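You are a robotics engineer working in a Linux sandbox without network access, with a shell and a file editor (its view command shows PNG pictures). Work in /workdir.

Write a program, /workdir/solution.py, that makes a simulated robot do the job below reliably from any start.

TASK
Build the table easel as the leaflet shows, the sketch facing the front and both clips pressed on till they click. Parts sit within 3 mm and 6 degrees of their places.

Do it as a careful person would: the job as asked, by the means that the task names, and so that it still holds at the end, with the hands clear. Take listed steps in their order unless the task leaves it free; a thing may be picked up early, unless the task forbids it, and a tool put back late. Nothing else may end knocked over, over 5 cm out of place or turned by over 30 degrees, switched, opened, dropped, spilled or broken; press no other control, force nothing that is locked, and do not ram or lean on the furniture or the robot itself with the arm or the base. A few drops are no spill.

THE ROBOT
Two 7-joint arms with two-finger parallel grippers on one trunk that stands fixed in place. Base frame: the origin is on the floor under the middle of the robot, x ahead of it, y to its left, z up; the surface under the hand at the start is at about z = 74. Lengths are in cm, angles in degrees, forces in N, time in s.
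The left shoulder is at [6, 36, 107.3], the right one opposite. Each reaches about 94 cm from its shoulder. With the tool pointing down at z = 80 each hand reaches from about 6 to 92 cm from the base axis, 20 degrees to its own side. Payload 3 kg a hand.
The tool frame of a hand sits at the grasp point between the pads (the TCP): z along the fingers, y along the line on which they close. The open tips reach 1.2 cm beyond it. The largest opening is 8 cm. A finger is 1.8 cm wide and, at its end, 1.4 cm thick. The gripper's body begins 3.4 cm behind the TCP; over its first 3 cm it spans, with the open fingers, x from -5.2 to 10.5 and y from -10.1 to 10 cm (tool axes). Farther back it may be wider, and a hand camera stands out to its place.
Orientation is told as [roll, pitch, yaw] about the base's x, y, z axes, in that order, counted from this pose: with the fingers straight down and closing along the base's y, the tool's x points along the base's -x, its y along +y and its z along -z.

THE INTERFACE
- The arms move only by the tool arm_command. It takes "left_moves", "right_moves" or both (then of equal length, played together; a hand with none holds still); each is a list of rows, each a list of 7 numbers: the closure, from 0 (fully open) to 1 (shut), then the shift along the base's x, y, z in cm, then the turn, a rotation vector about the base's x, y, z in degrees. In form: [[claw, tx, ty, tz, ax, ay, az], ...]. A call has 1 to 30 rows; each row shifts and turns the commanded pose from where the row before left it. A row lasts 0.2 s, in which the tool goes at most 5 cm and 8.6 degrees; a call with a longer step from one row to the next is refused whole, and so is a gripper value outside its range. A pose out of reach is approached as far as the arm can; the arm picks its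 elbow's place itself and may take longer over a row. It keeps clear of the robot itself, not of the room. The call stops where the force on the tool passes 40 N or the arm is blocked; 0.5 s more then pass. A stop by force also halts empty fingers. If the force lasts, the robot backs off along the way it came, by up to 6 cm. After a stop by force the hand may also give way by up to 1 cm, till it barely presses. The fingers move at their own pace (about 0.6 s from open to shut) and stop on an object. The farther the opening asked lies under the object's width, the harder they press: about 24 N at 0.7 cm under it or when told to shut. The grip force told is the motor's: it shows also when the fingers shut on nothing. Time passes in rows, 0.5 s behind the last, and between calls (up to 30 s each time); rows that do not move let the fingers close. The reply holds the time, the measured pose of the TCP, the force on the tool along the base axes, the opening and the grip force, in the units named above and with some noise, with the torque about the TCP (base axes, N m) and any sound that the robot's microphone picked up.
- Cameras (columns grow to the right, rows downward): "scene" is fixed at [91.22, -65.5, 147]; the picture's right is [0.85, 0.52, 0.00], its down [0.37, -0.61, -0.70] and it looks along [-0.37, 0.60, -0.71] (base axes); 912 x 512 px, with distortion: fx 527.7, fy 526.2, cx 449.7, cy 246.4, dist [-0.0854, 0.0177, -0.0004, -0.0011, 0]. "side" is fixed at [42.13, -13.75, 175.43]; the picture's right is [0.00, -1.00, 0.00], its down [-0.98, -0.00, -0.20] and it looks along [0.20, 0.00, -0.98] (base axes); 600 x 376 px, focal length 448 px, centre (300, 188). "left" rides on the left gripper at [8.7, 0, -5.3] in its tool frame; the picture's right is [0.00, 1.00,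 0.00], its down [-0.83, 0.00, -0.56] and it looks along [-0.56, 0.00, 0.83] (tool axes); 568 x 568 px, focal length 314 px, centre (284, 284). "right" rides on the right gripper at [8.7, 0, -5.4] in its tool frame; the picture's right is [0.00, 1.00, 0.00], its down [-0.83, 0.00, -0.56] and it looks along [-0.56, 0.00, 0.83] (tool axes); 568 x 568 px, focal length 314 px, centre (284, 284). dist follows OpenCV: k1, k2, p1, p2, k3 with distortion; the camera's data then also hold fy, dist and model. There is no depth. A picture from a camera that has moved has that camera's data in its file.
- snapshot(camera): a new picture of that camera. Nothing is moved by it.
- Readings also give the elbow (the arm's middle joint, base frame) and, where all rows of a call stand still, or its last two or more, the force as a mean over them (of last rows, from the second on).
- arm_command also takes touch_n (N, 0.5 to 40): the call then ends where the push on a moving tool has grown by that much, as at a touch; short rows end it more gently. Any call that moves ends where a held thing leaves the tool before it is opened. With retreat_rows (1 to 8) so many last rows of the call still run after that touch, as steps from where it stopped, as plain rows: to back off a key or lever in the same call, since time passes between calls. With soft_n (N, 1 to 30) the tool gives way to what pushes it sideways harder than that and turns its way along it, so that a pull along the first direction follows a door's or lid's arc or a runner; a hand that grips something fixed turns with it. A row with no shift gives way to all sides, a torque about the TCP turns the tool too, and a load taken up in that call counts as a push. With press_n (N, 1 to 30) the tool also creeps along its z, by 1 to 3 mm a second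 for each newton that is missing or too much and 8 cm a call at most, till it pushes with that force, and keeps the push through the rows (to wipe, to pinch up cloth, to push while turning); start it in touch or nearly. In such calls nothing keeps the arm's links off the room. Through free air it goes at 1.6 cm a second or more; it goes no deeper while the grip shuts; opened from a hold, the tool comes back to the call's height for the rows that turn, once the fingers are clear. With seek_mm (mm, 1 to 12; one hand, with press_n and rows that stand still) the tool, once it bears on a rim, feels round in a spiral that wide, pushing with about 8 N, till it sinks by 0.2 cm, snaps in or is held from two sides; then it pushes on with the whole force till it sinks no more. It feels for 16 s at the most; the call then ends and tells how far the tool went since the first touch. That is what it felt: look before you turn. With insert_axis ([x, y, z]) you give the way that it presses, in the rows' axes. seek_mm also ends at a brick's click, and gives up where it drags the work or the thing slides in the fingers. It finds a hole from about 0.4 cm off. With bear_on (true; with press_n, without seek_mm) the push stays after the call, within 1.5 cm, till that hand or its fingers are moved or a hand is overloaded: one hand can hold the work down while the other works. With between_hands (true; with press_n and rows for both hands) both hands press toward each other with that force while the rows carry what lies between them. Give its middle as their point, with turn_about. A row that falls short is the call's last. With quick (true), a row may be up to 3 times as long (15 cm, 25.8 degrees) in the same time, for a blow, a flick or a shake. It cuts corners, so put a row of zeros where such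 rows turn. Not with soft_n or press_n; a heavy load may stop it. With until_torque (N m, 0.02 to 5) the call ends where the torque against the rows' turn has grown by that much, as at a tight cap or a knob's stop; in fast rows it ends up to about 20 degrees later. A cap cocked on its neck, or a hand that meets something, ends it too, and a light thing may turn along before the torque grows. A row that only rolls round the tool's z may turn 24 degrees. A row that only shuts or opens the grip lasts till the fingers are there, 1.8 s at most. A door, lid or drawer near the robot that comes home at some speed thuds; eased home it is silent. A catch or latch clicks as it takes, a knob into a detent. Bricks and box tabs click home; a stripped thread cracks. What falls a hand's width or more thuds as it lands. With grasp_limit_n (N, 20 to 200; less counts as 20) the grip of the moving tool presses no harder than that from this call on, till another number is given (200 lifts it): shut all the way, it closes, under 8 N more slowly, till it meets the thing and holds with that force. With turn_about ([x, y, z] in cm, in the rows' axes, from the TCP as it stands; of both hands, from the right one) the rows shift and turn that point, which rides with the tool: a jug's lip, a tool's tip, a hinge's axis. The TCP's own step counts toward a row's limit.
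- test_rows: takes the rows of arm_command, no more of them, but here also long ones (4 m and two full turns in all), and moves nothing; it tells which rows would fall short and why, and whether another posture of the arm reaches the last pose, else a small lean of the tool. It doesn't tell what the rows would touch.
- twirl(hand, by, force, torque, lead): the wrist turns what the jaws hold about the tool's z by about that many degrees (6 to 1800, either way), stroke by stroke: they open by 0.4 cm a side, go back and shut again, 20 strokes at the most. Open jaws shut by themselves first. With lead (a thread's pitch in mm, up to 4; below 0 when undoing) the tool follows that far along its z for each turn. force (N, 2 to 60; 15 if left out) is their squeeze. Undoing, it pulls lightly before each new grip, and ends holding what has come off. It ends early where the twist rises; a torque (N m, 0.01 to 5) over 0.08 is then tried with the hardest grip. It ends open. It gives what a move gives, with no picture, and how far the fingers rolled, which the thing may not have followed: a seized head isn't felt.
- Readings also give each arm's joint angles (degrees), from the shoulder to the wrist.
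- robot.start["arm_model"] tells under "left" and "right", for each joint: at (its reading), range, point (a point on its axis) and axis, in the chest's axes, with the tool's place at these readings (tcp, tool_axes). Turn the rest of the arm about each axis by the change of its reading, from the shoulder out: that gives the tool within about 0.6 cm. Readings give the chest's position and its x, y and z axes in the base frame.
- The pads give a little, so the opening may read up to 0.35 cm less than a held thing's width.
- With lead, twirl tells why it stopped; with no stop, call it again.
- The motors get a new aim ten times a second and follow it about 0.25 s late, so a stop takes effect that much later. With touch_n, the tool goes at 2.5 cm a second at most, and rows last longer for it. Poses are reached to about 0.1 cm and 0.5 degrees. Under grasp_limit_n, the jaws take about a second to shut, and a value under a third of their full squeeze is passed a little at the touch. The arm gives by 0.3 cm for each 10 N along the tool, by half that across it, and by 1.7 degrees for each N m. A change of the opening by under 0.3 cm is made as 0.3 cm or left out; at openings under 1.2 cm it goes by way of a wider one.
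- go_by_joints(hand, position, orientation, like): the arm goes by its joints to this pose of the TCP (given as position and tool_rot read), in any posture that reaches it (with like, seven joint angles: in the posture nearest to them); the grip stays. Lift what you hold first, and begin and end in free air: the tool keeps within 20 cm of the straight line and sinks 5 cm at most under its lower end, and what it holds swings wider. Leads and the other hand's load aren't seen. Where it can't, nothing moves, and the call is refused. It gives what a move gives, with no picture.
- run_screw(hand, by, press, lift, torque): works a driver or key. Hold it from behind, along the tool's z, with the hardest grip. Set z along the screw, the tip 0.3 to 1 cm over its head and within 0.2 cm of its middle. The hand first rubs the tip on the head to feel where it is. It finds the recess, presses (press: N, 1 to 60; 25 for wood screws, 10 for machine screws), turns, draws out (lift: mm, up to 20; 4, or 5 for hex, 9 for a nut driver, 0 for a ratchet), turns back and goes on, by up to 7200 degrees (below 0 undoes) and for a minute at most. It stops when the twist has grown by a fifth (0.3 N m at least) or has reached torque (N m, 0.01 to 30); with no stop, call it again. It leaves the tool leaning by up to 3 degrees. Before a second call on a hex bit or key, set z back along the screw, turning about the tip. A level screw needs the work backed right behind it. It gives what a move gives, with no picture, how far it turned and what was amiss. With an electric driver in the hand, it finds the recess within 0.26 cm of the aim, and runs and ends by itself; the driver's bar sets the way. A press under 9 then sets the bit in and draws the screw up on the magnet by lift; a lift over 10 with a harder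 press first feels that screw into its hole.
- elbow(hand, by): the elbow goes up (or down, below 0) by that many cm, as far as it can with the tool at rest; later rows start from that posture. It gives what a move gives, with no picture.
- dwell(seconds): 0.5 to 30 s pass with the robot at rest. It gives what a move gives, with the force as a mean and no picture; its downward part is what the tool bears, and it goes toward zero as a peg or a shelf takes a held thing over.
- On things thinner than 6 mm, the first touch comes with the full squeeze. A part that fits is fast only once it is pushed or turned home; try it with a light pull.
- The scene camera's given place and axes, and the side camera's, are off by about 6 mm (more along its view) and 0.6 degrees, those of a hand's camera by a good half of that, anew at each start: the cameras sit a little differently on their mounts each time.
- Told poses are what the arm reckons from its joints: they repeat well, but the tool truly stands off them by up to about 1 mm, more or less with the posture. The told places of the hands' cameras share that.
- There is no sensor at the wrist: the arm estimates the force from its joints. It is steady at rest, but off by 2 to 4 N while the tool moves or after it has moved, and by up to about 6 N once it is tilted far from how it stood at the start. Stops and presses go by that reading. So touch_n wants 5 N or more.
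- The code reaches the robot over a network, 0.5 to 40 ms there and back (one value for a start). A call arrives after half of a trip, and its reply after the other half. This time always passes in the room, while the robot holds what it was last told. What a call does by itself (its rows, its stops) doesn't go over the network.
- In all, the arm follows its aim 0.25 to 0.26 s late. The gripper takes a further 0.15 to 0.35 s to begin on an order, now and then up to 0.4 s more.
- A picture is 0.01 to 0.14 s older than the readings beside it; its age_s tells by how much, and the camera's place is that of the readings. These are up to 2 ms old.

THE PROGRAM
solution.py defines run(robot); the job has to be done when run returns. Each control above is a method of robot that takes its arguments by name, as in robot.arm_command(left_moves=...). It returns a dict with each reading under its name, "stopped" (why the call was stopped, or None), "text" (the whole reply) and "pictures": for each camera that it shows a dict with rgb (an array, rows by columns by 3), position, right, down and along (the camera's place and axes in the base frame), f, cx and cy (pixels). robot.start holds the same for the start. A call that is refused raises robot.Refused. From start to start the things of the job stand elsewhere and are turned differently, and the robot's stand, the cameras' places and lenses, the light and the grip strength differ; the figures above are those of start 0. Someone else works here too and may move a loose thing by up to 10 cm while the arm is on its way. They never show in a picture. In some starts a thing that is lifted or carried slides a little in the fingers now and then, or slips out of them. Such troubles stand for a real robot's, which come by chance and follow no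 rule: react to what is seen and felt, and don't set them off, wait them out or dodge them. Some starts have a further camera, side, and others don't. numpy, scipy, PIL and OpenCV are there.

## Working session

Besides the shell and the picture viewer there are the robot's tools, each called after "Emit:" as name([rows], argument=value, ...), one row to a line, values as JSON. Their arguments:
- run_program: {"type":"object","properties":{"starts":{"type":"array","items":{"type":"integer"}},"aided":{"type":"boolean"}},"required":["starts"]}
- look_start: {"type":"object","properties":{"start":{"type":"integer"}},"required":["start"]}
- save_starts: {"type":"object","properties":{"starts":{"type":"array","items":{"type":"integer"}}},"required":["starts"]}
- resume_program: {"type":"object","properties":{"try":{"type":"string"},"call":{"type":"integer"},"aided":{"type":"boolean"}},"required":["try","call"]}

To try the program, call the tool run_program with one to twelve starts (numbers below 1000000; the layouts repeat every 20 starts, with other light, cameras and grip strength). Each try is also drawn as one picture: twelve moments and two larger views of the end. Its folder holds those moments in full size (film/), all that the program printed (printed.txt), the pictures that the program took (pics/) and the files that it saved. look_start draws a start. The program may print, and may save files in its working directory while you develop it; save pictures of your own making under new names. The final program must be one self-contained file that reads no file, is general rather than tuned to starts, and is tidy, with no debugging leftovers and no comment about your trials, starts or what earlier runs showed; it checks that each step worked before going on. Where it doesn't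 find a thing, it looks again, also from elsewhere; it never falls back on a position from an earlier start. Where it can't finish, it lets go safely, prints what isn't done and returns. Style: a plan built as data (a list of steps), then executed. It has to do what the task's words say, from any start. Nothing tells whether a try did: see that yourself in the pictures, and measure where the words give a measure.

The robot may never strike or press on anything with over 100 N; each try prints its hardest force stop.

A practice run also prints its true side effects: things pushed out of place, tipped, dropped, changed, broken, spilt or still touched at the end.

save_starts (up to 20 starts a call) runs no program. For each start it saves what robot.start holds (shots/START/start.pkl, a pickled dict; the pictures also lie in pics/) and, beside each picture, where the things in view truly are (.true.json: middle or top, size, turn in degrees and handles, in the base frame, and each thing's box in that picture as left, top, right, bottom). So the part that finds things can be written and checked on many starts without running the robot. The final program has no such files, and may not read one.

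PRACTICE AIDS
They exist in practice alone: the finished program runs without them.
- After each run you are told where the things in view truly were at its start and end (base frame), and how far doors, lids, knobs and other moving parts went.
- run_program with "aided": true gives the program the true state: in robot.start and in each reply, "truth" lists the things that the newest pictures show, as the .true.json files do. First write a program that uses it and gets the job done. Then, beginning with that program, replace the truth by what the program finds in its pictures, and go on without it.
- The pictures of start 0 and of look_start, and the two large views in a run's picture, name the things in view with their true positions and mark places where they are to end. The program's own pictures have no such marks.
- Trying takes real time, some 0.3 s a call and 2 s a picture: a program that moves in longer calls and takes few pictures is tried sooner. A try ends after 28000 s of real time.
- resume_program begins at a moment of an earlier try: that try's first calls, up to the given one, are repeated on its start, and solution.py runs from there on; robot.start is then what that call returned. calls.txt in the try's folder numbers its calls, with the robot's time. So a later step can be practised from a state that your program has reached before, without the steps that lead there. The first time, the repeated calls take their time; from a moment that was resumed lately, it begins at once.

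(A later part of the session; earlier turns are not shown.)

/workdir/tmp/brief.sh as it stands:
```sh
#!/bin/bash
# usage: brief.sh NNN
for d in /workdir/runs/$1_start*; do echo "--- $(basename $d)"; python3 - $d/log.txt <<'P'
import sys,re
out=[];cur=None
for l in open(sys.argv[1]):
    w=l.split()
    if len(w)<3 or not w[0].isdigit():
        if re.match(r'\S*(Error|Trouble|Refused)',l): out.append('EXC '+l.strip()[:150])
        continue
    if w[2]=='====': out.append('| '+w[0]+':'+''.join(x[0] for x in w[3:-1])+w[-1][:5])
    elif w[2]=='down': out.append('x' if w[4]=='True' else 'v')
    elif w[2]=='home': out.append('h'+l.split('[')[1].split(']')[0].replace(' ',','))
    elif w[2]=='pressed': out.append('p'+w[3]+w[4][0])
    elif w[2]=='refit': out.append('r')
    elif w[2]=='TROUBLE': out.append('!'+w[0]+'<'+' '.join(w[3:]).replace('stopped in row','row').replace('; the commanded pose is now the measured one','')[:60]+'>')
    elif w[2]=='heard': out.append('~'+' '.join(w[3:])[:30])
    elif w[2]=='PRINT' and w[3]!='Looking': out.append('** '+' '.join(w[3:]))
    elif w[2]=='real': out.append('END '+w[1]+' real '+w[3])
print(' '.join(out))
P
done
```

Emit:
run_program(starts=[32,33,34,35,36,37,38,39,40,41,42,43])

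```text
start 32: the program ran to its end; ended at 650 s after 478 calls; force stops 0; side effects: none; picture: runs/036_start32/film.png
truly, at the start (base frame, cm): easel base middle [54.6, 3.5, 75.0], turned -92.0 degrees; easel side middle [66.7, 35.0, 82.1], turned -87.0 degrees; easel side middle [67.0, 27.0, 82.1], turned -87.0 degrees; cross rail middle [56.9, 30.6, 76.2], turned -87.0 degrees; cross rail middle [40.8, 10.6, 75.4], turned -111.0 degrees; pencil ledge middle [47.0, -16.2, 75.1], turned -27.0 degrees; drawing board middle [71.2, -25.5, 82.2], turned -110.0 degrees; stump cup middle [72.4, 5.6, 77.0], turned -140.0 degrees; board clip middle [65.8, -19.3, 77.9], turned -110.0 degrees; board clip middle [63.1, -26.8, 77.9], turned -110.0 degrees; slotted rack middle [61.9, 30.8, 74.9], turned -87.0 degrees; board holder middle [67.5, -24.1, 76.0], turned -110.0 degrees; eraser pack middle [67.0, -42.0, 74.9], turned -83.0 degrees; easel leaflet middle [88.8, -2.9, 87.3], turned -89.0 degrees; brown mailer left inner wall middle [49.6, -46.6, 74.1], turned to 0.0 degrees (shut 90.0, open 0.0); brown mailer left wall top middle [49.6, -49.5, 74.1], turned to 0.0 degrees (shut 90.0, open 0.0)
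truly, at the end (base frame, cm): easel base middle [54.6, 3.5, 75.0], turned -92.0 degrees; easel side middle [54.8, 12.0, 82.3], turned -92.0 degrees; easel side middle [54.5, 0.0, 82.3], turned -92.0 degrees; cross rail middle [56.9, 5.9, 88.4], turned -92.0 degrees; cross rail middle [59.5, 5.8, 78.0], turned -92.0 degrees; pencil ledge middle [50.6, 6.2, 78.9], turned -92.0 degrees; drawing board middle [54.0, 6.1, 86.8], turned -92.0 degrees; stump cup middle [57.4, -5.8, 77.8], turned 89.0 degrees; board clip middle [56.6, 11.5, 93.5], turned -92.0 degrees; board clip middle [56.3, 0.5, 93.5], turned -91.0 degrees; slotted rack middle [61.9, 30.8, 74.9], turned -87.0 degrees; brown mailer left inner wall middle [49.6, -46.6, 74.1], turned to 0.0 degrees (shut 90.0, open 0.0)
truly, parts that move: brown mailer left inner wall turns from 90 (shut) to 0 (open) degrees: 0 at the start, 0 to 0 on the way, 0 at the end; brown mailer left wall top turns from 90 (shut) to 0 (open) degrees: 0 at the start, 0 to 0 on the way, 0 at the end; brown mailer left back ear turns from 90 (shut) to 0 (open) degrees: 0 at the start, 0 to 0 on the way, 0 at the end; brown mailer left front ear turns from 90 (shut) to 0 (open) degrees: -0 at the start, -0 to -0 on the way, -0 at the end; brown mailer front wall turns from 90 (shut) to 0 (open) degrees: 0 at the start, 0 to 0 on the way, 0 at the end; brown mailer left outer wall turns from 90 (shut) to 0 (open) degrees: -0 at the start, -0 to -0 on the way, -0 at the end; brown mailer left lid wing turns from 90 (shut) to 0 (open) degrees: 0 at the start, 0 to 0 on the way, 0 at the end
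The easel is built.

start 33: the program ran to its end; ended at 627 s after 458 calls; force stops 0; side effects: none; picture: runs/036_start33/film.png
truly, at the start (base frame, cm): easel base middle [52.0, -8.5, 75.0], turned 78.0 degrees; easel side middle [59.1, 19.8, 82.1], turned -88.0 degrees; easel side middle [59.4, 11.8, 82.1], turned -88.0 degrees; cross rail middle [49.3, 15.5, 76.2], turned -88.0 degrees; cross rail middle [35.7, 16.6, 75.4], turned 114.0 degrees; pencil ledge middle [36.7, -17.5, 75.1], turned -95.0 degrees; drawing board middle [59.6, -35.2, 82.2], turned -57.0 degrees; stump cup middle [40.5, -41.2, 77.0], turned 50.0 degrees; board clip middle [51.4, -35.8, 77.9], turned -57.0 degrees; board clip middle [55.8, -42.5, 77.9], turned -57.0 degrees; slotted rack middle [54.3, 15.7, 74.9], turned -88.0 degrees; board holder middle [56.3, -37.4, 76.0], turned -57.0 degrees; easel leaflet middle [80.9, -20.0, 87.3], turned -98.0 degrees; eraser pack middle [62.0, -57.0, 74.9], turned -83.0 degrees; brown mailer left inner wall middle [44.6, -61.6, 74.1], turned to 0.0 degrees (shut 90.0, open 0.0)
truly, at the end (base frame, cm): easel base middle [52.1, -8.5, 75.0], turned 78.0 degrees; easel side middle [52.7, -5.1, 82.3], turned 78.0 degrees; easel side middle [50.3, -16.8, 82.3], turned 78.0 degrees; cross rail middle [46.9, -10.0, 78.0], turned -102.0 degrees; cross rail middle [49.4, -10.5, 88.4], turned 78.0 degrees; pencil ledge middle [55.4, -11.7, 78.9], turned 78.0 degrees; drawing board middle [52.1, -10.9, 86.8], turned 78.0 degrees; stump cup middle [51.0, 1.1, 77.8], turned -12.0 degrees; board clip middle [50.9, -5.1, 93.5], turned 78.0 degrees; board clip middle [48.6, -15.8, 93.5], turned -102.0 degrees; slotted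 rack middle [54.3, 15.7, 74.9], turned -88.0 degrees; board holder middle [56.2, -37.4, 76.0], turned -57.0 degrees
truly, parts that move: brown mailer left inner wall turns from 90 (shut) to 0 (open) degrees: 0 at the start, 0 to 0 on the way, 0 at the end; brown mailer left front ear turns from 90 (shut) to 0 (open) degrees: -0 at the start, -0 to -0 on the way, -0 at the end; brown mailer left wall top turns from 90 (shut) to 0 (open) degrees: 0 at the start, 0 to 0 on the way, 0 at the end; brown mailer left outer wall turns from 90 (shut) to 0 (open) degrees: -0 at the start, -0 to -0 on the way, -0 at the end; brown mailer left back ear turns from 90 (shut) to 0 (open) degrees: 0 at the start, 0 to 0 on the way, 0 at the end
The easel is built.

start 34: the program ran to its end; ended at 628 s after 479 calls; force stops 0; side effects: none; picture: runs/036_start34/film.png
truly, at the start (base frame, cm): easel base middle [54.8, -4.8, 75.0], turned 26.0 degrees; easel side middle [55.9, 24.0, 82.1], turned -88.0 degrees; easel side middle [56.1, 16.0, 82.1], turned -88.0 degrees; cross rail middle [46.0, 19.7, 76.2], turned -88.0 degrees; cross rail middle [41.0, 19.6, 76.2], turned -88.0 degrees; pencil ledge middle [35.4, -4.0, 75.1], turned -98.0 degrees; drawing board middle [58.5, -31.2, 82.2], turned -89.0 degrees; stump cup middle [37.2, -34.7, 77.0], turned -8.0 degrees; board clip middle [51.2, -27.2, 77.9], turned -89.0 degrees; board clip middle [51.3, -35.2, 77.9], turned -89.0 degrees; slotted rack middle [51.0, 19.9, 74.9], turned -88.0 degrees; board holder middle [54.5, -31.2, 76.0], turned -89.0 degrees; eraser pack middle [62.0, -52.0, 74.9], turned -83.0 degrees; brown mailer left inner wall middle [44.6, -56.6, 74.1], turned to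 0.0 degrees (shut 90.0, open 0.0); brown mailer left wall top middle [44.6, -59.5, 74.1], turned to 0.0 degrees (shut 90.0, open 0.0); brown mailer left back ear middle [53.0, -62.9, 74.1], turned to 0.0 degrees (shut 90.0, open 0.0)
truly, at the end (base frame, cm): easel base middle [54.8, -4.8, 75.0], turned 26.0 degrees; easel side middle [58.0, -3.3, 82.3], turned 26.0 degrees; easel side middle [47.2, -8.6, 82.3], turned 26.0 degrees; cross rail middle [50.5, -1.7, 78.0], turned 26.0 degrees; cross rail middle [51.6, -4.0, 88.4], turned 26.0 degrees; pencil ledge middle [54.4, -9.5, 78.9], turned 26.0 degrees; drawing board middle [53.0, -6.4, 86.8], turned 26.0 degrees; stump cup middle [61.7, 2.0, 77.8], turned 27.0 degrees; board clip middle [56.8, -1.8, 93.5], turned 26.0 degrees; board clip middle [47.0, -6.7, 93.5], turned 27.0 degrees; slotted rack middle [51.0, 19.9, 74.9], turned -88.0 degrees; board holder middle [54.4, -31.2, 76.0], turned -89.0 degrees
truly, parts that move: brown mailer left inner wall turns from 90 (shut) to 0 (open) degrees: 0 at the start, 0 to 0 on the way, 0 at the end; brown mailer left wall top turns from 90 (shut) to 0 (open) degrees: 0 at the start, 0 to 0 on the way, 0 at the end; brown mailer left back ear turns from 90 (shut) to 0 (open) degrees: 0 at the start, 0 to 0 on the way, 0 at the end; brown mailer left outer wall turns from 90 (shut) to 0 (open) degrees: -0 at the start, -0 to -0 on the way, -0 at the end; brown mailer left front ear turns from 90 (shut) to 0 (open) degrees: -0 at the start, -0 to -0 on the way, -0 at the end; brown mailer front wall turns from 90 (shut) to 0 (open) degrees: 0 at the start, 0 to 0 on the way, 0 at the end; brown mailer left lid wing turns from 90 (shut) to 0 (open) degrees: 0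 at the start, 0 to 0 on the way, 0 at the end
The easel is built.

start 35: the program ran to its end; ended at 1233 s after 766 calls; force stops 0; side effects: none; picture: runs/036_start35/film.png
truly, at the start (base frame, cm): easel base middle [61.8, 3.4, 75.0], turned 96.0 degrees; easel side middle [68.9, 30.2, 82.1], turned -90.0 degrees; easel side middle [69.0, 22.2, 82.1], turned -90.0 degrees; cross rail middle [44.7, 27.1, 75.4], turned 54.0 degrees; cross rail middle [45.6, 7.6, 75.4], turned 61.0 degrees; pencil ledge middle [48.9, -19.6, 75.1], turned -167.0 degrees; drawing board middle [71.6, -29.1, 82.2], turned -85.0 degrees; stump cup middle [79.0, -14.8, 77.0], turned 41.0 degrees; board clip middle [64.1, -25.7, 77.9], turned -85.0 degrees; board clip middle [64.8, -33.7, 77.9], turned -85.0 degrees; board holder middle [67.6, -29.4, 76.0], turned -85.0 degrees; slotted rack middle [63.9, 26.2, 74.9], turned -90.0 degrees; eraser pack middle [72.0, -47.0, 74.9], turned -83.0 degrees; brown mailer left inner wall middle [54.6, -51.6, 74.1], turned to 0.0 degrees (shut 90.0, open 0.0); brown mailer left wall top middle [54.6, -54.5, 74.1], turned to 0.0 degrees (shut 90.0, open 0.0); brown mailer left back ear middle [63.0, -57.9, 74.1], turned to 0.0 degrees (shut 90.0, open 0.0)
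truly, at the end (base frame, cm): easel base middle [61.8, 3.4, 75.0], turned 96.0 degrees; easel side middle [61.5, 6.9, 82.3], turned 96.0 degrees; easel side middle [62.8, -5.1, 82.3], turned 96.0 degrees; cross rail middle [59.9, 0.6, 88.4], turned -84.0 degrees; cross rail middle [57.4, 0.4, 78.0], turned -84.0 degrees; pencil ledge middle [66.1, 1.4, 78.9], turned 96.0 degrees; drawing board middle [62.7, 1.1, 86.8], turned 96.0 degrees; stump cup middle [57.8, 12.2, 77.8], turned 7.0 degrees; board clip middle [59.7, 6.3, 93.5], turned -84.0 degrees; board clip middle [60.9, -4.7, 93.5], turned 96.0 degrees; slotted rack middle [63.9, 26.2, 74.9], turned -90.0 degrees
truly, parts that move: brown mailer left inner wall turns from 90 (shut) to 0 (open) degrees: 0 at the start, 0 to 0 on the way, 0 at the end; brown mailer left wall top turns from 90 (shut) to 0 (open) degrees: 0 at the start, 0 to 0 on the way, 0 at the end; brown mailer left back ear turns from 90 (shut) to 0 (open) degrees: 0 at the start, 0 to 0 on the way, 0 at the end; brown mailer front wall turns from 90 (shut) to 0 (open) degrees: 0 at the start, 0 to 0 on the way, 0 at the end; brown mailer left outer wall turns from 90 (shut) to 0 (open) degrees: -0 at the start, -0 to -0 on the way, -0 at the end; brown mailer left front ear turns from 90 (shut) to 0 (open) degrees: -0 at the start, -0 to -0 on the way, -0 at the end; brown mailer left lid wing turns from 90 (shut) to 0 (open) degrees: 0 at the start, 0 to 0 on the way, 0 at the end
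Not done: ledge.

start 36: the program ran to its end; ended at 617 s after 451 calls; force stops 0; side effects: none; picture: runs/036_start36/film.png
truly, at the start (base frame, cm): easel base middle [56.5, 10.1, 75.0], turned -50.0 degrees; easel side middle [57.5, 38.5, 82.1], turned -90.0 degrees; easel side middle [57.5, 30.5, 82.1], turned -90.0 degrees; cross rail middle [59.7, 43.8, 75.4], turned -178.0 degrees; cross rail middle [35.8, 32.1, 75.4], turned 76.0 degrees; pencil ledge middle [34.9, 10.0, 75.1], turned -82.0 degrees; drawing board middle [65.5, -19.1, 82.2], turned -89.0 degrees; stump cup middle [49.9, -9.0, 77.0], turned -46.0 degrees; board clip middle [58.2, -15.2, 77.9], turned -89.0 degrees; board clip middle [58.4, -23.2, 77.9], turned -89.0 degrees; board holder middle [61.5, -19.2, 76.0], turned -89.0 degrees; eraser pack middle [62.0, -37.0, 74.9], turned -83.0 degrees; brown mailer left inner wall middle [44.6, -41.6, 74.1], turned to 0.0 degrees (shut 90.0, open 0.0); easel leaflet middle [86.0, 3.2, 87.3], turned -94.0 degrees; brown mailer left wall top middle [44.6, -44.5, 74.1], turned to 0.0 degrees (shut 90.0, open 0.0); brown mailer left back ear middle [53.0, -47.9, 74.1], turned to 0.0 degrees (shut 90.0, open 0.0)
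truly, at the end (base frame, cm): easel base middle [56.5, 10.1, 75.0], turned -50.0 degrees; easel side middle [51.0, 16.6, 82.3], turned -50.0 degrees; easel side middle [58.7, 7.4, 82.3], turned -50.0 degrees; cross rail middle [56.5, 13.4, 88.4], turned 130.0 degrees; cross rail middle [58.5, 15.1, 78.0], turned 130.0 degrees; pencil ledge middle [51.7, 9.4, 78.9], turned -50.0 degrees; drawing board middle [54.4, 11.6, 86.8], turned -50.0 degrees; stump cup middle [64.7, 5.0, 77.8], turned 40.0 degrees; board clip middle [52.7, 17.3, 93.5], turned -50.0 degrees; board clip middle [59.8, 8.9, 93.5], turned -50.0 degrees; slotted rack middle [52.5, 34.5, 74.9], turned -90.0 degrees; brown mailer left inner wall middle [44.6, -41.6, 74.1], turned to 0.0 degrees (shut 90.0, open 0.0); board holder middle [61.5, -19.2, 76.0], turned -89.0 degrees; brown mailer left wall top middle [44.6, -44.5, 74.1], turned to 0.0 degrees (shut 90.0, open 0.0); eraser pack middle [62.0, -37.0, 74.9], turned -83.0 degrees; brown mailer left outer wall middle [44.6, -47.5, 74.1], turned to -0.0 degrees (shut 90.0, open 0.0)
truly, parts that move: brown mailer left inner wall turns from 90 (shut) to 0 (open) degrees: 0 at the start, 0 to 0 on the way, 0 at the end; brown mailer left wall top turns from 90 (shut) to 0 (open) degrees: 0 at the start, 0 to 0 on the way, 0 at the end; brown mailer left back ear turns from 90 (shut) to 0 (open) degrees: 0 at the start, 0 to 0 on the way, 0 at the end; brown mailer left outer wall turns from 90 (shut) to 0 (open) degrees: -0 at the start, -0 to -0 on the way, -0 at the end; brown mailer left lid wing turns from 90 (shut) to 0 (open) degrees: 0 at the start, 0 to 0 on the way, 0 at the end; brown mailer front wall turns from 90 (shut) to 0 (open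) degrees: 0 at the start, 0 to 0 on the way, 0 at the end; brown mailer left front ear turns from 90 (shut) to 0 (open) degrees: -0 at the start, -0 to -0 on the way, -0 at the end; brown mailer right front ear turns from 90 (shut) to 0 (open) degrees: -0 at the start, -0 to -0 on the way, -0 at the end
The easel is built.

start 37: the program ran to its end; ended at 583 s after 447 calls; force stops 0; side effects: none; picture: runs/036_start37/film.png
truly, at the start (base frame, cm): easel base middle [63.1, 0.3, 75.0], turned -87.0 degrees; easel side middle [68.9, 29.2, 82.1], turned -89.0 degrees; easel side middle [69.1, 21.2, 82.1], turned -89.0 degrees; cross rail middle [45.7, 22.6, 75.4], turned -99.0 degrees; cross rail middle [54.0, 24.8, 76.2], turned -89.0 degrees; pencil ledge middle [41.5, -1.2, 75.1], turned 96.0 degrees; drawing board middle [66.2, -26.7, 82.2], turned -86.0 degrees; stump cup middle [48.6, -0.9, 77.0], turned -173.0 degrees; board clip middle [58.7, -23.2, 77.9], turned -86.0 degrees; board clip middle [59.3, -31.2, 77.9], turned -86.0 degrees; board holder middle [62.2, -26.9, 76.0], turned -86.0 degrees; slotted rack middle [64.0, 25.0, 74.9], turned -89.0 degrees; easel leaflet middle [89.9, 13.3, 87.3], turned -89.0 degrees; eraser pack middle [72.0, -47.0, 74.9], turned -83.0 degrees; brown mailer left inner wall middle [54.6, -51.6, 74.1], turned to 0.0 degrees (shut 90.0, open 0.0); brown mailer left wall top middle [54.6, -54.5, 74.1], turned to 0.0 degrees (shut 90.0, open 0.0)
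truly, at the end (base frame, cm): easel base middle [63.1, 0.3, 75.0], turned -87.0 degrees; easel side middle [62.5, 8.8, 82.3], turned -87.0 degrees; easel side middle [63.2, -3.2, 82.3], turned -87.0 degrees; cross rail middle [67.7, 3.0, 78.0], turned -87.0 degrees; cross rail middle [65.1, 2.9, 88.4], turned -87.0 degrees; pencil ledge middle [58.9, 2.6, 78.9], turned -87.0 degrees; drawing board middle [62.3, 2.8, 86.8], turned -87.0 degrees; stump cup middle [66.6, -8.7, 77.8], turned -86.0 degrees; board clip middle [64.3, 8.4, 93.5], turned -87.0 degrees; board clip middle [65.0, -2.5, 93.5], turned -87.0 degrees; board holder middle [62.3, -26.9, 76.0], turned -86.0 degrees; slotted rack middle [64.0, 25.0, 74.9], turned -89.0 degrees
truly, parts that move: brown mailer left inner wall turns from 90 (shut) to 0 (open) degrees: 0 at the start, 0 to 0 on the way, 0 at the end; brown mailer left wall top turns from 90 (shut) to 0 (open) degrees: 0 at the start, 0 to 0 on the way, 0 at the end; brown mailer left front ear turns from 90 (shut) to 0 (open) degrees: -0 at the start, -0 to -0 on the way, -0 at the end; brown mailer front wall turns from 90 (shut) to 0 (open) degrees: 0 at the start, 0 to 0 on the way, 0 at the end; brown mailer left outer wall turns from 90 (shut) to 0 (open) degrees: -0 at the start, -0 to -0 on the way, -0 at the end; brown mailer left back ear turns from 90 (shut) to 0 (open) degrees: 0 at the start, 0 to 0 on the way, 0 at the end
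The easel is built.

start 38: the program ran to its end; ended at 576 s after 461 calls; force stops 0; side effects: none; picture: runs/036_start38/film.png
truly, at the start (base frame, cm): easel base middle [59.2, 1.6, 75.0], turned -177.0 degrees; easel side middle [65.9, 28.3, 82.1], turned -84.0 degrees; easel side middle [66.7, 20.4, 82.1], turned -84.0 degrees; cross rail middle [56.4, 23.3, 76.2], turned -84.0 degrees; cross rail middle [42.0, 22.1, 75.4], turned 113.0 degrees; pencil ledge middle [40.7, -1.9, 75.1], turned -100.0 degrees; drawing board middle [69.2, -19.9, 82.2], turned -93.0 degrees; stump cup middle [40.1, -29.5, 77.0], turned -37.0 degrees; board clip middle [62.3, -15.5, 77.9], turned -93.0 degrees; board clip middle [61.8, -23.5, 77.9], turned -93.0 degrees; slotted rack middle [61.3, 23.8, 74.9], turned -84.0 degrees; board holder middle [65.2, -19.7, 76.0], turned -93.0 degrees; eraser pack middle [67.0, -47.0, 74.9], turned -83.0 degrees
truly, at the end (base frame, cm): easel base middle [59.2, 1.7, 75.0], turned -177.0 degrees; easel side middle [67.7, 2.2, 82.3], turned -177.0 degrees; easel side middle [55.7, 1.5, 82.3], turned -177.0 degrees; cross rail middle [61.8, -0.4, 88.4], turned -177.0 degrees; cross rail middle [61.9, -2.9, 78.0], turned -177.0 degrees; pencil ledge middle [61.5, 5.8, 78.9], turned -177.0 degrees; drawing board middle [61.8, 2.5, 86.8], turned -177.0 degrees; stump cup middle [50.1, -1.8, 77.8], turned -177.0 degrees; board clip middle [67.4, 0.3, 93.5], turned -177.0 degrees; board clip middle [56.4, -0.3, 93.5], turned -177.0 degrees; slotted rack middle [61.3, 23.8, 74.9], turned -84.0 degrees; board holder middle [65.1, -19.7, 76.0], turned -93.0 degrees
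truly, parts that move: brown mailer left inner wall turns from 90 (shut) to 0 (open) degrees: 0 at the start, 0 to 0 on the way, 0 at the end; brown mailer left front ear turns from 90 (shut) to 0 (open) degrees: -0 at the start, -0 to -0 on the way, -0 at the end; brown mailer left outer wall turns from 90 (shut) to 0 (open) degrees: -0 at the start, -0 to -0 on the way, -0 at the end; brown mailer left wall top turns from 90 (shut) to 0 (open) degrees: 0 at the start, 0 to 0 on the way, 0 at the end; brown mailer front wall turns from 90 (shut) to 0 (open) degrees: 0 at the start, 0 to 0 on the way, 0 at the end; brown mailer left lid wing turns from 90 (shut) to 0 (open) degrees: 0 at the start, 0 to 0 on the way, 0 at the end; brown mailer left back ear turns from 90 (shut) to 0 (open) degrees: 0 at the start, 0 to 0 on the way, 0 at the end
The easel is built.

start 39: the program ran to its end; ended at 662 s after 491 calls; force stops 0; side effects: none; picture: runs/036_start39/film.png
truly, at the start (base frame, cm): easel base middle [46.7, -0.7, 75.0], turned -91.0 degrees; easel side middle [54.7, 27.2, 82.1], turned -91.0 degrees; easel side middle [54.5, 19.2, 82.1], turned -91.0 degrees; cross rail middle [44.6, 23.3, 76.2], turned -91.0 degrees; cross rail middle [33.2, 8.9, 75.4], turned -74.0 degrees; pencil ledge middle [36.0, -17.6, 75.1], turned -9.0 degrees; drawing board middle [60.1, -31.1, 82.2], turned -107.0 degrees; stump cup middle [29.5, -5.3, 77.0], turned -163.0 degrees; board clip middle [54.4, -25.1, 77.9], turned -107.0 degrees; board clip middle [52.0, -32.8, 77.9], turned -107.0 degrees; board holder middle [56.3, -29.9, 76.0], turned -107.0 degrees; slotted rack middle [49.6, 23.2, 74.9], turned -91.0 degrees; easel leaflet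 middle [78.5, 2.8, 87.3], turned -87.0 degrees; eraser pack middle [57.0, -47.0, 74.9], turned -83.0 degrees
truly, at the end (base frame, cm): easel base middle [46.7, -0.7, 75.0], turned -91.0 degrees; easel side middle [46.8, 7.8, 82.3], turned -91.0 degrees; easel side middle [46.6, -4.3, 82.3], turned -91.0 degrees; cross rail middle [48.9, 1.7, 88.4], turned -91.0 degrees; cross rail middle [51.5, 1.7, 78.0], turned -91.0 degrees; pencil ledge middle [42.7, 1.8, 78.9], turned -91.0 degrees; drawing board middle [46.1, 2.0, 86.8], turned -91.0 degrees; stump cup middle [49.6, -10.0, 77.8], turned -1.0 degrees; board clip middle [48.6, 7.5, 93.5], turned -91.0 degrees; board clip middle [48.4, -3.5, 93.5], turned -91.0 degrees; slotted rack middle [49.6, 23.2, 74.9], turned -91.0 degrees; board holder middle [56.3, -29.9, 76.0], turned -107.0 degrees
truly, parts that move: brown mailer left inner wall turns from 90 (shut) to 0 (open) degrees: 0 at the start, 0 to 0 on the way, 0 at the end; brown mailer left outer wall turns from 90 (shut) to 0 (open) degrees: -0 at the start, -0 to -0 on the way, -0 at the end; brown mailer left wall top turns from 90 (shut) to 0 (open) degrees: 0 at the start, 0 to 0 on the way, 0 at the end; brown mailer left front ear turns from 90 (shut) to 0 (open) degrees: -0 at the start, -0 to -0 on the way, -0 at the end; brown mailer left back ear turns from 90 (shut) to 0 (open) degrees: 0 at the start, 0 to 0 on the way, 0 at the end; brown mailer left lid wing turns from 90 (shut) to 0 (open) degrees: 0 at the start, 0 to 0 on the way, 0 at the end
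The easel is built.

start 40: the program ran to its end; ended at 722 s after 541 calls; force stops 0; side effects: none; picture: runs/036_start40/film.png
truly, at the start (base frame, cm): easel base middle [58.1, -7.2, 75.0], turned -90.0 degrees; easel side middle [69.9, 24.7, 82.1], turned -85.0 degrees; easel side middle [70.6, 16.7, 82.1], turned -85.0 degrees; cross rail middle [46.0, 14.6, 75.4], turned -108.0 degrees; cross rail middle [65.1, 7.4, 75.4], turned 6.0 degrees; pencil ledge middle [46.8, -13.2, 75.1], turned 94.0 degrees; drawing board middle [72.6, -37.2, 82.2], turned -98.0 degrees; stump cup middle [53.0, -28.1, 77.0], turned 114.0 degrees; board clip middle [66.1, -32.3, 77.9], turned -98.0 degrees; board clip middle [64.9, -40.2, 77.9], turned -98.0 degrees; slotted rack middle [65.3, 20.2, 74.9], turned -85.0 degrees; board holder middle [68.7, -36.7, 76.0], turned -98.0 degrees; brown mailer left inner wall middle [54.6, -56.6, 74.1], turned to 0.0 degrees (shut 90.0, open 0.0); easel leaflet middle [91.3, -15.1, 87.3], turned -93.0 degrees; eraser pack middle [72.0, -52.0, 74.9], turned -83.0 degrees
truly, at the end (base frame, cm): easel base middle [58.1, -7.2, 75.0], turned -90.0 degrees; easel side middle [58.1, 1.3, 82.3], turned -90.0 degrees; easel side middle [58.0, -10.8, 82.3], turned -90.0 degrees; cross rail middle [62.9, -4.8, 78.0], turned -90.0 degrees; cross rail middle [60.3, -4.8, 88.4], turned 90.0 degrees; pencil ledge middle [54.0, -4.7, 78.9], turned -90.0 degrees; drawing board middle [57.4, -4.7, 86.8], turned -90.0 degrees; stump cup middle [61.1, -16.5, 77.8], turned 90.0 degrees; board clip middle [59.9, 0.8, 93.5], turned -90.0 degrees; board clip middle [59.8, -10.2, 93.5], turned -90.0 degrees
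truly, parts that move: brown mailer left inner wall turns from 90 (shut) to 0 (open) degrees: 0 at the start, 0 to 0 on the way, 0 at the end; brown mailer left front ear turns from 90 (shut) to 0 (open) degrees: -0 at the start, -0 to -0 on the way, -0 at the end; brown mailer left wall top turns from 90 (shut) to 0 (open) degrees: 0 at the start, 0 to 0 on the way, 0 at the end; brown mailer left outer wall turns from 90 (shut) to 0 (open) degrees: -0 at the start, -0 to -0 on the way, -0 at the end; brown mailer front wall turns from 90 (shut) to 0 (open) degrees: 0 at the start, 0 to 0 on the way, 0 at the end; brown mailer left lid wing turns from 90 (shut) to 0 (open) degrees: 0 at the start, 0 to 0 on the way, 0 at the end; brown mailer left back ear turns from 90 (shut) to 0 (open) degrees: 0 at the start, 0 to 0 on the way, 0 at the end
The easel is built.

start 41: the program ran to its end; ended at 623 s after 463 calls; force stops 0; side effects: none; picture: runs/036_start41/film.png
truly, at the start (base frame, cm): easel base middle [56.3, 0.7, 75.0], turned -90.0 degrees; easel side middle [57.5, 28.5, 82.1], turned -90.0 degrees; easel side middle [57.5, 20.5, 82.1], turned -90.0 degrees; cross rail middle [37.1, 21.6, 75.4], turned 85.0 degrees; cross rail middle [69.5, 25.5, 75.4], turned -86.0 degrees; pencil ledge middle [39.9, -0.1, 75.1], turned 124.0 degrees; drawing board middle [67.6, -26.3, 82.2], turned -83.0 degrees; stump cup middle [48.7, -21.2, 77.0], turned -60.0 degrees; board clip middle [60.0, -23.1, 77.9], turned -83.0 degrees; board clip middle [60.9, -31.1, 77.9], turned -83.0 degrees; slotted rack middle [52.5, 24.5, 74.9], turned -90.0 degrees; board holder middle [63.6, -26.7, 76.0], turned -83.0 degrees; easel leaflet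 middle [83.1, 1.2, 87.3], turned -93.0 degrees; eraser pack middle [62.0, -47.0, 74.9], turned -83.0 degrees
truly, at the end (base frame, cm): easel base middle [56.3, 0.7, 75.0], turned -90.0 degrees; easel side middle [56.1, 9.2, 82.3], turned -90.0 degrees; easel side middle [56.2, -2.9, 82.3], turned -90.0 degrees; cross rail middle [58.4, 3.1, 88.4], turned 90.0 degrees; cross rail middle [61.0, 3.2, 78.0], turned -90.0 degrees; pencil ledge middle [52.2, 3.2, 78.9], turned -90.0 degrees; drawing board middle [55.6, 3.2, 86.8], turned -90.0 degrees; stump cup middle [59.4, -8.6, 77.8], turned -89.0 degrees; board clip middle [58.0, 8.8, 93.5], turned -90.0 degrees; board clip middle [58.1, -2.2, 93.5], turned -90.0 degrees; slotted rack middle [52.5, 24.5, 74.9], turned -90.0 degrees; board holder middle [63.6, -26.8, 76.0], turned -83.0 degrees
truly, parts that move: brown mailer left inner wall turns from 90 (shut) to 0 (open) degrees: 0 at the start, 0 to 0 on the way, 0 at the end; brown mailer left front ear turns from 90 (shut) to 0 (open) degrees: -0 at the start, -0 to -0 on the way, -0 at the end; brown mailer left outer wall turns from 90 (shut) to 0 (open) degrees: -0 at the start, -0 to -0 on the way, -0 at the end; brown mailer left wall top turns from 90 (shut) to 0 (open) degrees: 0 at the start, 0 to 0 on the way, 0 at the end; brown mailer front wall turns from 90 (shut) to 0 (open) degrees: 0 at the start, 0 to 0 on the way, 0 at the end; brown mailer left lid wing turns from 90 (shut) to 0 (open) degrees: 0 at the start, 0 to 0 on the way, 0 at the end; brown mailer left back ear turns from 90 (shut) to 0 (open) degrees: 0 at the start, 0 to 0 on the way, 0 at the end
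The easel is built.

start 42: the program ran to its end; ended at 613 s after 475 calls; force stops 0; side effects: none; picture: runs/036_start42/film.png
truly, at the start (base frame, cm): easel base middle [67.9, 4.7, 75.0], turned -92.0 degrees; easel side middle [60.1, 34.1, 82.1], turned -94.0 degrees; easel side middle [59.7, 26.1, 82.1], turned -94.0 degrees; cross rail middle [43.4, 8.9, 75.4], turned -47.0 degrees; cross rail middle [54.1, 2.9, 75.4], turned -94.0 degrees; pencil ledge middle [45.7, -24.9, 75.1], turned -33.0 degrees; drawing board middle [67.4, -23.0, 82.2], turned -89.0 degrees; stump cup middle [86.6, -20.9, 77.0], turned -7.0 degrees; board clip middle [60.2, -19.1, 77.9], turned -89.0 degrees; board clip middle [60.3, -27.1, 77.9], turned -89.0 degrees; board holder middle [63.4, -23.1, 76.0], turned -89.0 degrees; slotted rack middle [54.9, 30.5, 74.9], turned -94.0 degrees; eraser pack middle [67.0, -42.0, 74.9], turned -83.0 degrees; brown mailer left inner wall middle [49.6, -46.6, 74.1], turned to 0.0 degrees (shut 90.0, open 0.0); brown mailer left wall top middle [49.6, -49.5, 74.1], turned to 0.0 degrees (shut 90.0, open 0.0); brown mailer left back ear middle [58.0, -52.9, 74.1], turned to 0.0 degrees (shut 90.0, open 0.0)
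truly, at the end (base frame, cm): easel base middle [67.9, 4.7, 75.0], turned -92.0 degrees; easel side middle [68.1, 13.2, 82.3], turned -92.0 degrees; easel side middle [67.7, 1.2, 82.3], turned -92.0 degrees; cross rail middle [70.2, 7.1, 88.4], turned -92.0 degrees; cross rail middle [72.8, 7.0, 78.0], turned -92.0 degrees; pencil ledge middle [63.9, 7.3, 78.9], turned -92.0 degrees; drawing board middle [67.3, 7.2, 86.8], turned -92.0 degrees; stump cup middle [70.6, -4.6, 77.8], turned 89.0 degrees; board clip middle [69.9, 12.6, 93.5], turned -92.0 degrees; board clip middle [69.6, 1.6, 93.5], turned -92.0 degrees; slotted rack middle [54.9, 30.5, 74.9], turned -94.0 degrees; board holder middle [63.4, -23.1, 76.0], turned -89.0 degrees; brown mailer left inner wall middle [49.6, -46.6, 74.1], turned to 0.0 degrees (shut 90.0, open 0.0)
truly, parts that move: brown mailer left inner wall turns from 90 (shut) to 0 (open) degrees: 0 at the start, 0 to 0 on the way, 0 at the end; brown mailer left wall top turns from 90 (shut) to 0 (open) degrees: 0 at the start, 0 to 0 on the way, 0 at the end; brown mailer left back ear turns from 90 (shut) to 0 (open) degrees: 0 at the start, 0 to 0 on the way, 0 at the end; brown mailer left front ear turns from 90 (shut) to 0 (open) degrees: -0 at the start, -0 to -0 on the way, -0 at the end; brown mailer front wall turns from 90 (shut) to 0 (open) degrees: 0 at the start, 0 to 0 on the way, 0 at the end; brown mailer left outer wall turns from 90 (shut) to 0 (open) degrees: -0 at the start, -0 to -0 on the way, -0 at the end; brown mailer left lid wing turns from 90 (shut) to 0 (open) degrees: 0 at the start, 0 to 0 on the way, 0 at the end
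The easel is built.

start 43: the program ran to its end; ended at 1124 s after 515 calls; force stops 0; side effects: none; picture: runs/036_start43/film.png
truly, at the start (base frame, cm): easel base middle [65.5, 0.0, 75.0], turned -90.0 degrees; easel side middle [74.5, 26.9, 82.1], turned -98.0 degrees; easel side middle [73.4, 19.0, 82.1], turned -98.0 degrees; cross rail middle [50.6, 16.2, 74.4], turned -91.0 degrees; cross rail middle [54.3, 20.9, 74.4], turned 87.0 degrees; pencil ledge middle [61.3, -27.6, 75.1], turned 91.0 degrees; drawing board middle [81.4, -29.4, 82.2], turned -93.0 degrees; stump cup middle [85.9, 1.8, 77.0], turned 13.0 degrees; board clip middle [74.4, -25.1, 77.9], turned -93.0 degrees; board clip middle [74.0, -33.1, 77.9], turned -93.0 degrees; slotted rack middle [69.0, 23.6, 74.9], turned -98.0 degrees; board holder middle [77.4, -29.2, 76.0], turned -93.0 degrees; eraser pack middle [77.0, -47.0, 74.9], turned -83.0 degrees; brown mailer left inner wall middle [59.6, -51.6, 74.1], turned to 0.0 degrees (shut 90.0, open 0.0)
truly, at the end (base frame, cm): easel base middle [65.5, 0.0, 75.0], turned -90.0 degrees; easel side middle [65.5, 8.5, 82.3], turned -90.0 degrees; easel side middle [65.6, -3.5, 82.3], turned -90.0 degrees; cross rail middle [50.6, 16.2, 74.4], turned -91.0 degrees; cross rail middle [70.4, 2.5, 78.0], turned 90.0 degrees; pencil ledge middle [61.3, -27.6, 75.1], turned 91.0 degrees; drawing board middle [81.4, -29.4, 82.2], turned -93.0 degrees; stump cup middle [85.9, 1.8, 77.0], turned 13.0 degrees; board clip middle [74.4, -25.1, 77.9], turned -93.0 degrees; board clip middle [74.0, -33.1, 77.9], turned -93.0 degrees
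truly, parts that move: brown mailer left inner wall turns from 90 (shut) to 0 (open) degrees: 0 at the start, 0 to 0 on the way, 0 at the end; brown mailer left front ear turns from 90 (shut) to 0 (open) degrees: -0 at the start, -0 to -0 on the way, -0 at the end; brown mailer front wall turns from 90 (shut) to 0 (open) degrees: 0 at the start, 0 to 0 on the way, 0 at the end; brown mailer left wall top turns from 90 (shut) to 0 (open) degrees: 0 at the start, 0 to 0 on the way, 0 at the end
Not done: top rail, ledge, board, left clip, right clip, cup.
```

```bash
cd /workdir; tmp/brief.sh 036 | sed 's/ h[-0-9.,]*//g; s/~snap //g' | cut -c1-1000
```

```text
--- 036_start32
| 20:rside v | 59:lside v | 97:lrail v v v v | 153:trail r r v v v v r v | 215:ledge v v | 259:board r r v | 297:lclip r v v p18T | 345:rclip v v p18T | 393:cup | 414:cup v ** The easel is built. END 650s real 1208.7
--- 036_start33
| 20:lside r x | 62:rside v | 100:lrail v v v v | 144:trail v v x v v v | 214:ledge v v | 258:board r v | 297:rclip r v v p18T | 350:lclip v v p18T | 396:cup v ** The easel is built. END 627s real 1150.19
--- 036_start34
| 20:lside r v | 59:rside x | 102:lrail v v v v | 157:trail r r v v v v | 213:ledge v v v v | 268:board v | 306:rclip r v v v p18T | 364:lclip r v v p18T | 416:cup r v ** The easel is built. END 628s real 1195.86
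--- 036_start35
| 20:lside v | 59:rside v | 97:lrail v v r v v | 153:trail v v v v | 208:ledge v v | 253:board r r v r | 293:rclip v r v v p18T r | 351:lclip v v r p18T | 405:cup r v | 476:ledge !476<no grip leads from where the ledge is to its seat> | 498:ledge !498<no grip leads from where the ledge is to its seat> | 520:ledge !520<no grip leads from where the ledge is to its seat> | 542:ledge !542<no grip leads from where the ledge is to its seat> | 564:ledge !564<no grip leads from where the ledge is to its seat> | 586:ledge !586<no grip leads from where the ledge is to its seat> | 608:ledge !608<no grip leads from where the ledge is to its seat> | 630:ledge !630<no grip leads from where the ledge is to its seat> | 652:ledge !652<no grip leads from where the ledge is to its seat> | 674:ledge !674<no grip leads from where the ledge is to its seat> | 696:ledge !696<no grip leads from where the ledge is to its seat> | 718:ledge !718<no grip leads from where the ledge is to its seat> | 740:ledge !740<
--- 036_start36
| 20:rside v | 59:lside r v | 97:lrail v v v v | 151:trail v v v v | 207:ledge v v | 251:board r r v | 281:lclip r v v p18T | 330:rclip v v v p18F p30T | 389:cup v ** The easel is built. END 617s real 1143.21
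--- 036_start37
| 20:rside v | 59:lside v | 97:lrail r v v v v | 153:trail v v v v | 209:ledge v v | 254:board r r r v | 292:lclip r v v p18T | 337:rclip v v p18T | 385:cup v ** The easel is built. END 583s real 1073.91
--- 036_start38
| 20:rside v | 58:lside v | 96:lrail v v v v | 151:trail v v x v v | 213:ledge r v v | 257:board r v | 296:lclip v v p18T | 347:rclip v v p18T r | 399:cup v ** The easel is built. END 576s real 1081.47
--- 036_start39
| 20:rside v | 59:lside v | 97:lrail v v v v | 152:trail v v v v | 207:ledge v x v | 257:board v | 290:lclip v v p18T | 324:rclip r v v p18T | 373:cup !388<there is no room for theand at the seat> | 400:cup !405<there is no room for theand at the seat> | 417:cup | 428:cup v ** The easel is built. END 662s real 1263.8
--- 036_start40
| 20:rside v | 59:lside v | 97:lrail v v v v v | 158:trail v v v v v v v x v | 244:ledge | 272:ledge v v v | 310:board v | 348:lclip v v p18T | 393:rclip v v p18T | 441:cup !446<the part is not where it was> | 478:cup v ** The easel is built. END 722s real 1309.3
--- 036_start41
| 20:rside v | 59:lside r r v | 97:lrail v v v v | 152:trail v v v v v | 214:ledge r v v v | 265:board v | 305:lclip r r v v v p18T | 356:rclip v v p18T | 401:cup r v r ** The easel is built. END 623s real 1161.87
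--- 036_start42
| 20:rside v v | 65:lside v | 103:lrail v v v v v | 164:trail v r v v v r v v v | 237:ledge v v | 280:board v | 318:lclip v v p18T | 367:rclip v v p18T | 413:cup v r ** The easel is built. END 613s real 1148.48
--- 036_start43
| 20:rside v | 59:lside v v v v | 115:lrail | 127:lrail | 153:lrail v v v v v | 202:trail !202<no grip leads from where the rail is to its seat> | 225:trail !225<no grip leads from where the rail is to its seat> | 247:trail !247<no grip leads from where the rail is to its seat> | 269:trail !269<no grip leads from where the rail is to its seat> | 291:trail !291<no grip leads from where the rail is to its seat> | 313:trail !313<no grip leads from where the rail is to its seat> | 335:trail !335<no grip leads from where the rail is to its seat> | 357:trail !357<no grip leads from where the rail is to its seat> | 379:trail !379<no grip leads from where the rail is to its seat> | 401:trail !401<no grip leads from where the rail is to its seat> | 423:trail !423<no grip leads from where the rail is to its seat> | 445:trail !445<no grip leads from where the rail is to its seat> | 467:trail !467<no grip leads from where the rail is to its seat> | 489:trail !489<no grip leads from where the rail 
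```

```bash
cd /workdir; ls runs/036_start35 | grep -v state_; show(){ awk -v a=$2 -v b=$3 '$1+0>=a && $1+0<=b' runs/036_start$1/log.txt | cut -c1-${4:-190}; echo; }; grep released runs/036_start35/log.txt; show 35 455 476; show 39 373 417 | grep "way\|at \|TROU"; show 43 115 202 | grep "way\|reloc\|gripp\|TROU"
```

```text
calls.txt
film
film.png
log.txt
pics
printed.txt
solution.py
spy.pkl
59 101s released 0.87 [0.01 -0.01 -0.01 0.1 0.08 0.06]
97 147s released 0.96 [0.02 0.01 -0.01 0.01 0.03 -0.09]
153 214s released 0.97 [0 0 0.01 -0.02 -0.08 -0.26]
208 277s released 0.96 [-0.05 -0.02 0.02 -0.05 -0.19 0.18]
253 342s released 0.89 [0.03 -0.03 -0.04 -0.02 0.09 0.11]
293 399s released 0.94 [0.03 0.03 -0.05 0.16 -0.01 -0.15]
351 466s released 0.96 [0.01 0.29 0.02 0.3 -0.91 0.18]
405 537s released 0.94 [0.01 0.01 0.05 -0.4 -0.35 0.45]
455 611s released 0.91 [0 0 -0.06 -0.03 0.01 0.01]
455 611s measure si 0.00/0 si 0.90/281 ra 1.00/62 ra 0.72/109 le 0.78/94 bo 0.87/308 cl 0.00/0 cl 0.76/25 ba 0.91/296 [-0.08 -0.01 0.03]
455 611s released 0.91 [0 0 -0.06 -0.03 0.01 0.01]
476 649s measure si 0.89/297 si 0.91/235 ra 0.98/464 ra 0.95/431 le 0.50/305 bo 0.85/528 cl 0.94/173 cl 0.90/100 cu 0.90/80 ba 0.89/1152 [0.02 0.05 -0.03]
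476 649s doubt ledge 0.55 285
476 649s seeking ledge 2 False 0.54
476 649s seeking ledge 14 False 0.54
476 649s seeking ledge 9 True 0.66
476 649s reconsider ledge 0.5 0.66
476 649s moved [66.27 1.14 78.25] [0.02 -1 0.07]
476 649s   seated left side [-0.02 -0.04 -0.02 0.04 -0.07 0.05]
476 649s   seated right side [0.03 -0.02 0 -0.05 -0.08 -0.06]
476 649s   seated low rail [0.04 -0.04 -0.01 -0.08 -0.11 -0.32]
476 649s   seated top rail [-0.03 -0.04 0 -0.14 0.07 0.01]
476 649s   seated board [0.16 -0.29 -0.09 -1 -0.19 0.01]
476 649s   seated left clip [0.12 -0.03 -0.11 -0.49 -0.48 0.1]
476 649s   seated right clip [0.11 -0.01 -0.06 -0.15 0.17 -0.13]
476 649s   seated cup [0.02 0.02 -0.01 -0.01 -0.13 0.09]
476 649s ==== ledge
476 649s PRINT Looking again, because no grip leads from where the ledge is to its seat.
476 649s TROUBLE no grip leads from where the ledge is to its seat

373 476s way cup put in right [-1.1 0 4.6] 3.6 14.8 [49.58 -9.93 74.83] None
388 501s at [13.74] [[2.25 0.04]] 0
388 501s PRINT Looking again, because there is no room for the hand at the seat.
388 501s TROUBLE there is no room for the hand at the seat
400 518s way cup put in right [-1.09 0 4.62] 3.6 15.06 [49.47 -10.13 74.86] None
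405 527s at [13.81] [[2.53 0.02]] 0
405 527s PRINT Looking again, because there is no room for the hand at the seat.
405 527s TROUBLE there is no room for the hand at the seat
417 545s way cup set down right [-1.1 -0.01 4.62] 3.6 15.52 [66.4 -34.4 74] None
115 156s way low rail drag left [0 2.17 1.45] 0 0 [55.64 27.88 74.42] None
121 199s relocate rail 0.99 0.98 253 (0.98 [0.9 0.99 1]) [-0.01 -0.02 -0.01] [-0.03 -0.18 0.17]
127 210s relocate rail 0.99 0.97 249 (0.97 [0.9 0.99 0.99]) [0.04 -0.32 0] [-0.04 -0.19 -2.23]
127 210s way low rail hand over left [-8.5 1.2 1.4] 2.8 50.12 [59.74 -1.32 91.32] [3 0 2.6]
130 229s relocate rail 0.96 0.95 106 (0.95 [0.9 0.93 0.99]) [-0.01 -0.09 0.01] [-0.2 -0.04 -0.12]
133 232s relocate rail 0.95 0.99 101 (0.99 [0.98 0.99 1]) [0.02 -0.06 0.01] [-0.02 -0.07 0.03]
135 235s gripped 2.7 23.6 [0.6 0 -1.2]
143 246s relocate rail 1 0.97 131 (0.97 [0.86 0.98 0.96]) [-0.25 0.12 -0.07] [0 0.26 0]
146 249s relocate rail 0.99 0.96 115 (0.96 [0.86 0.98 0.94]) [-0.01 -0.04 -0.03] [-0.04 -0.28 -0.03]
148 251s gripped 0.87 23.9 [-2 -1.1 0.3]
153 259s way low rail put in right [3 0 2.6] 0.9 7.44 [70.3 2.53 76.55] None
202 308s TROUBLE no grip leads from where the rail is to its seat
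```

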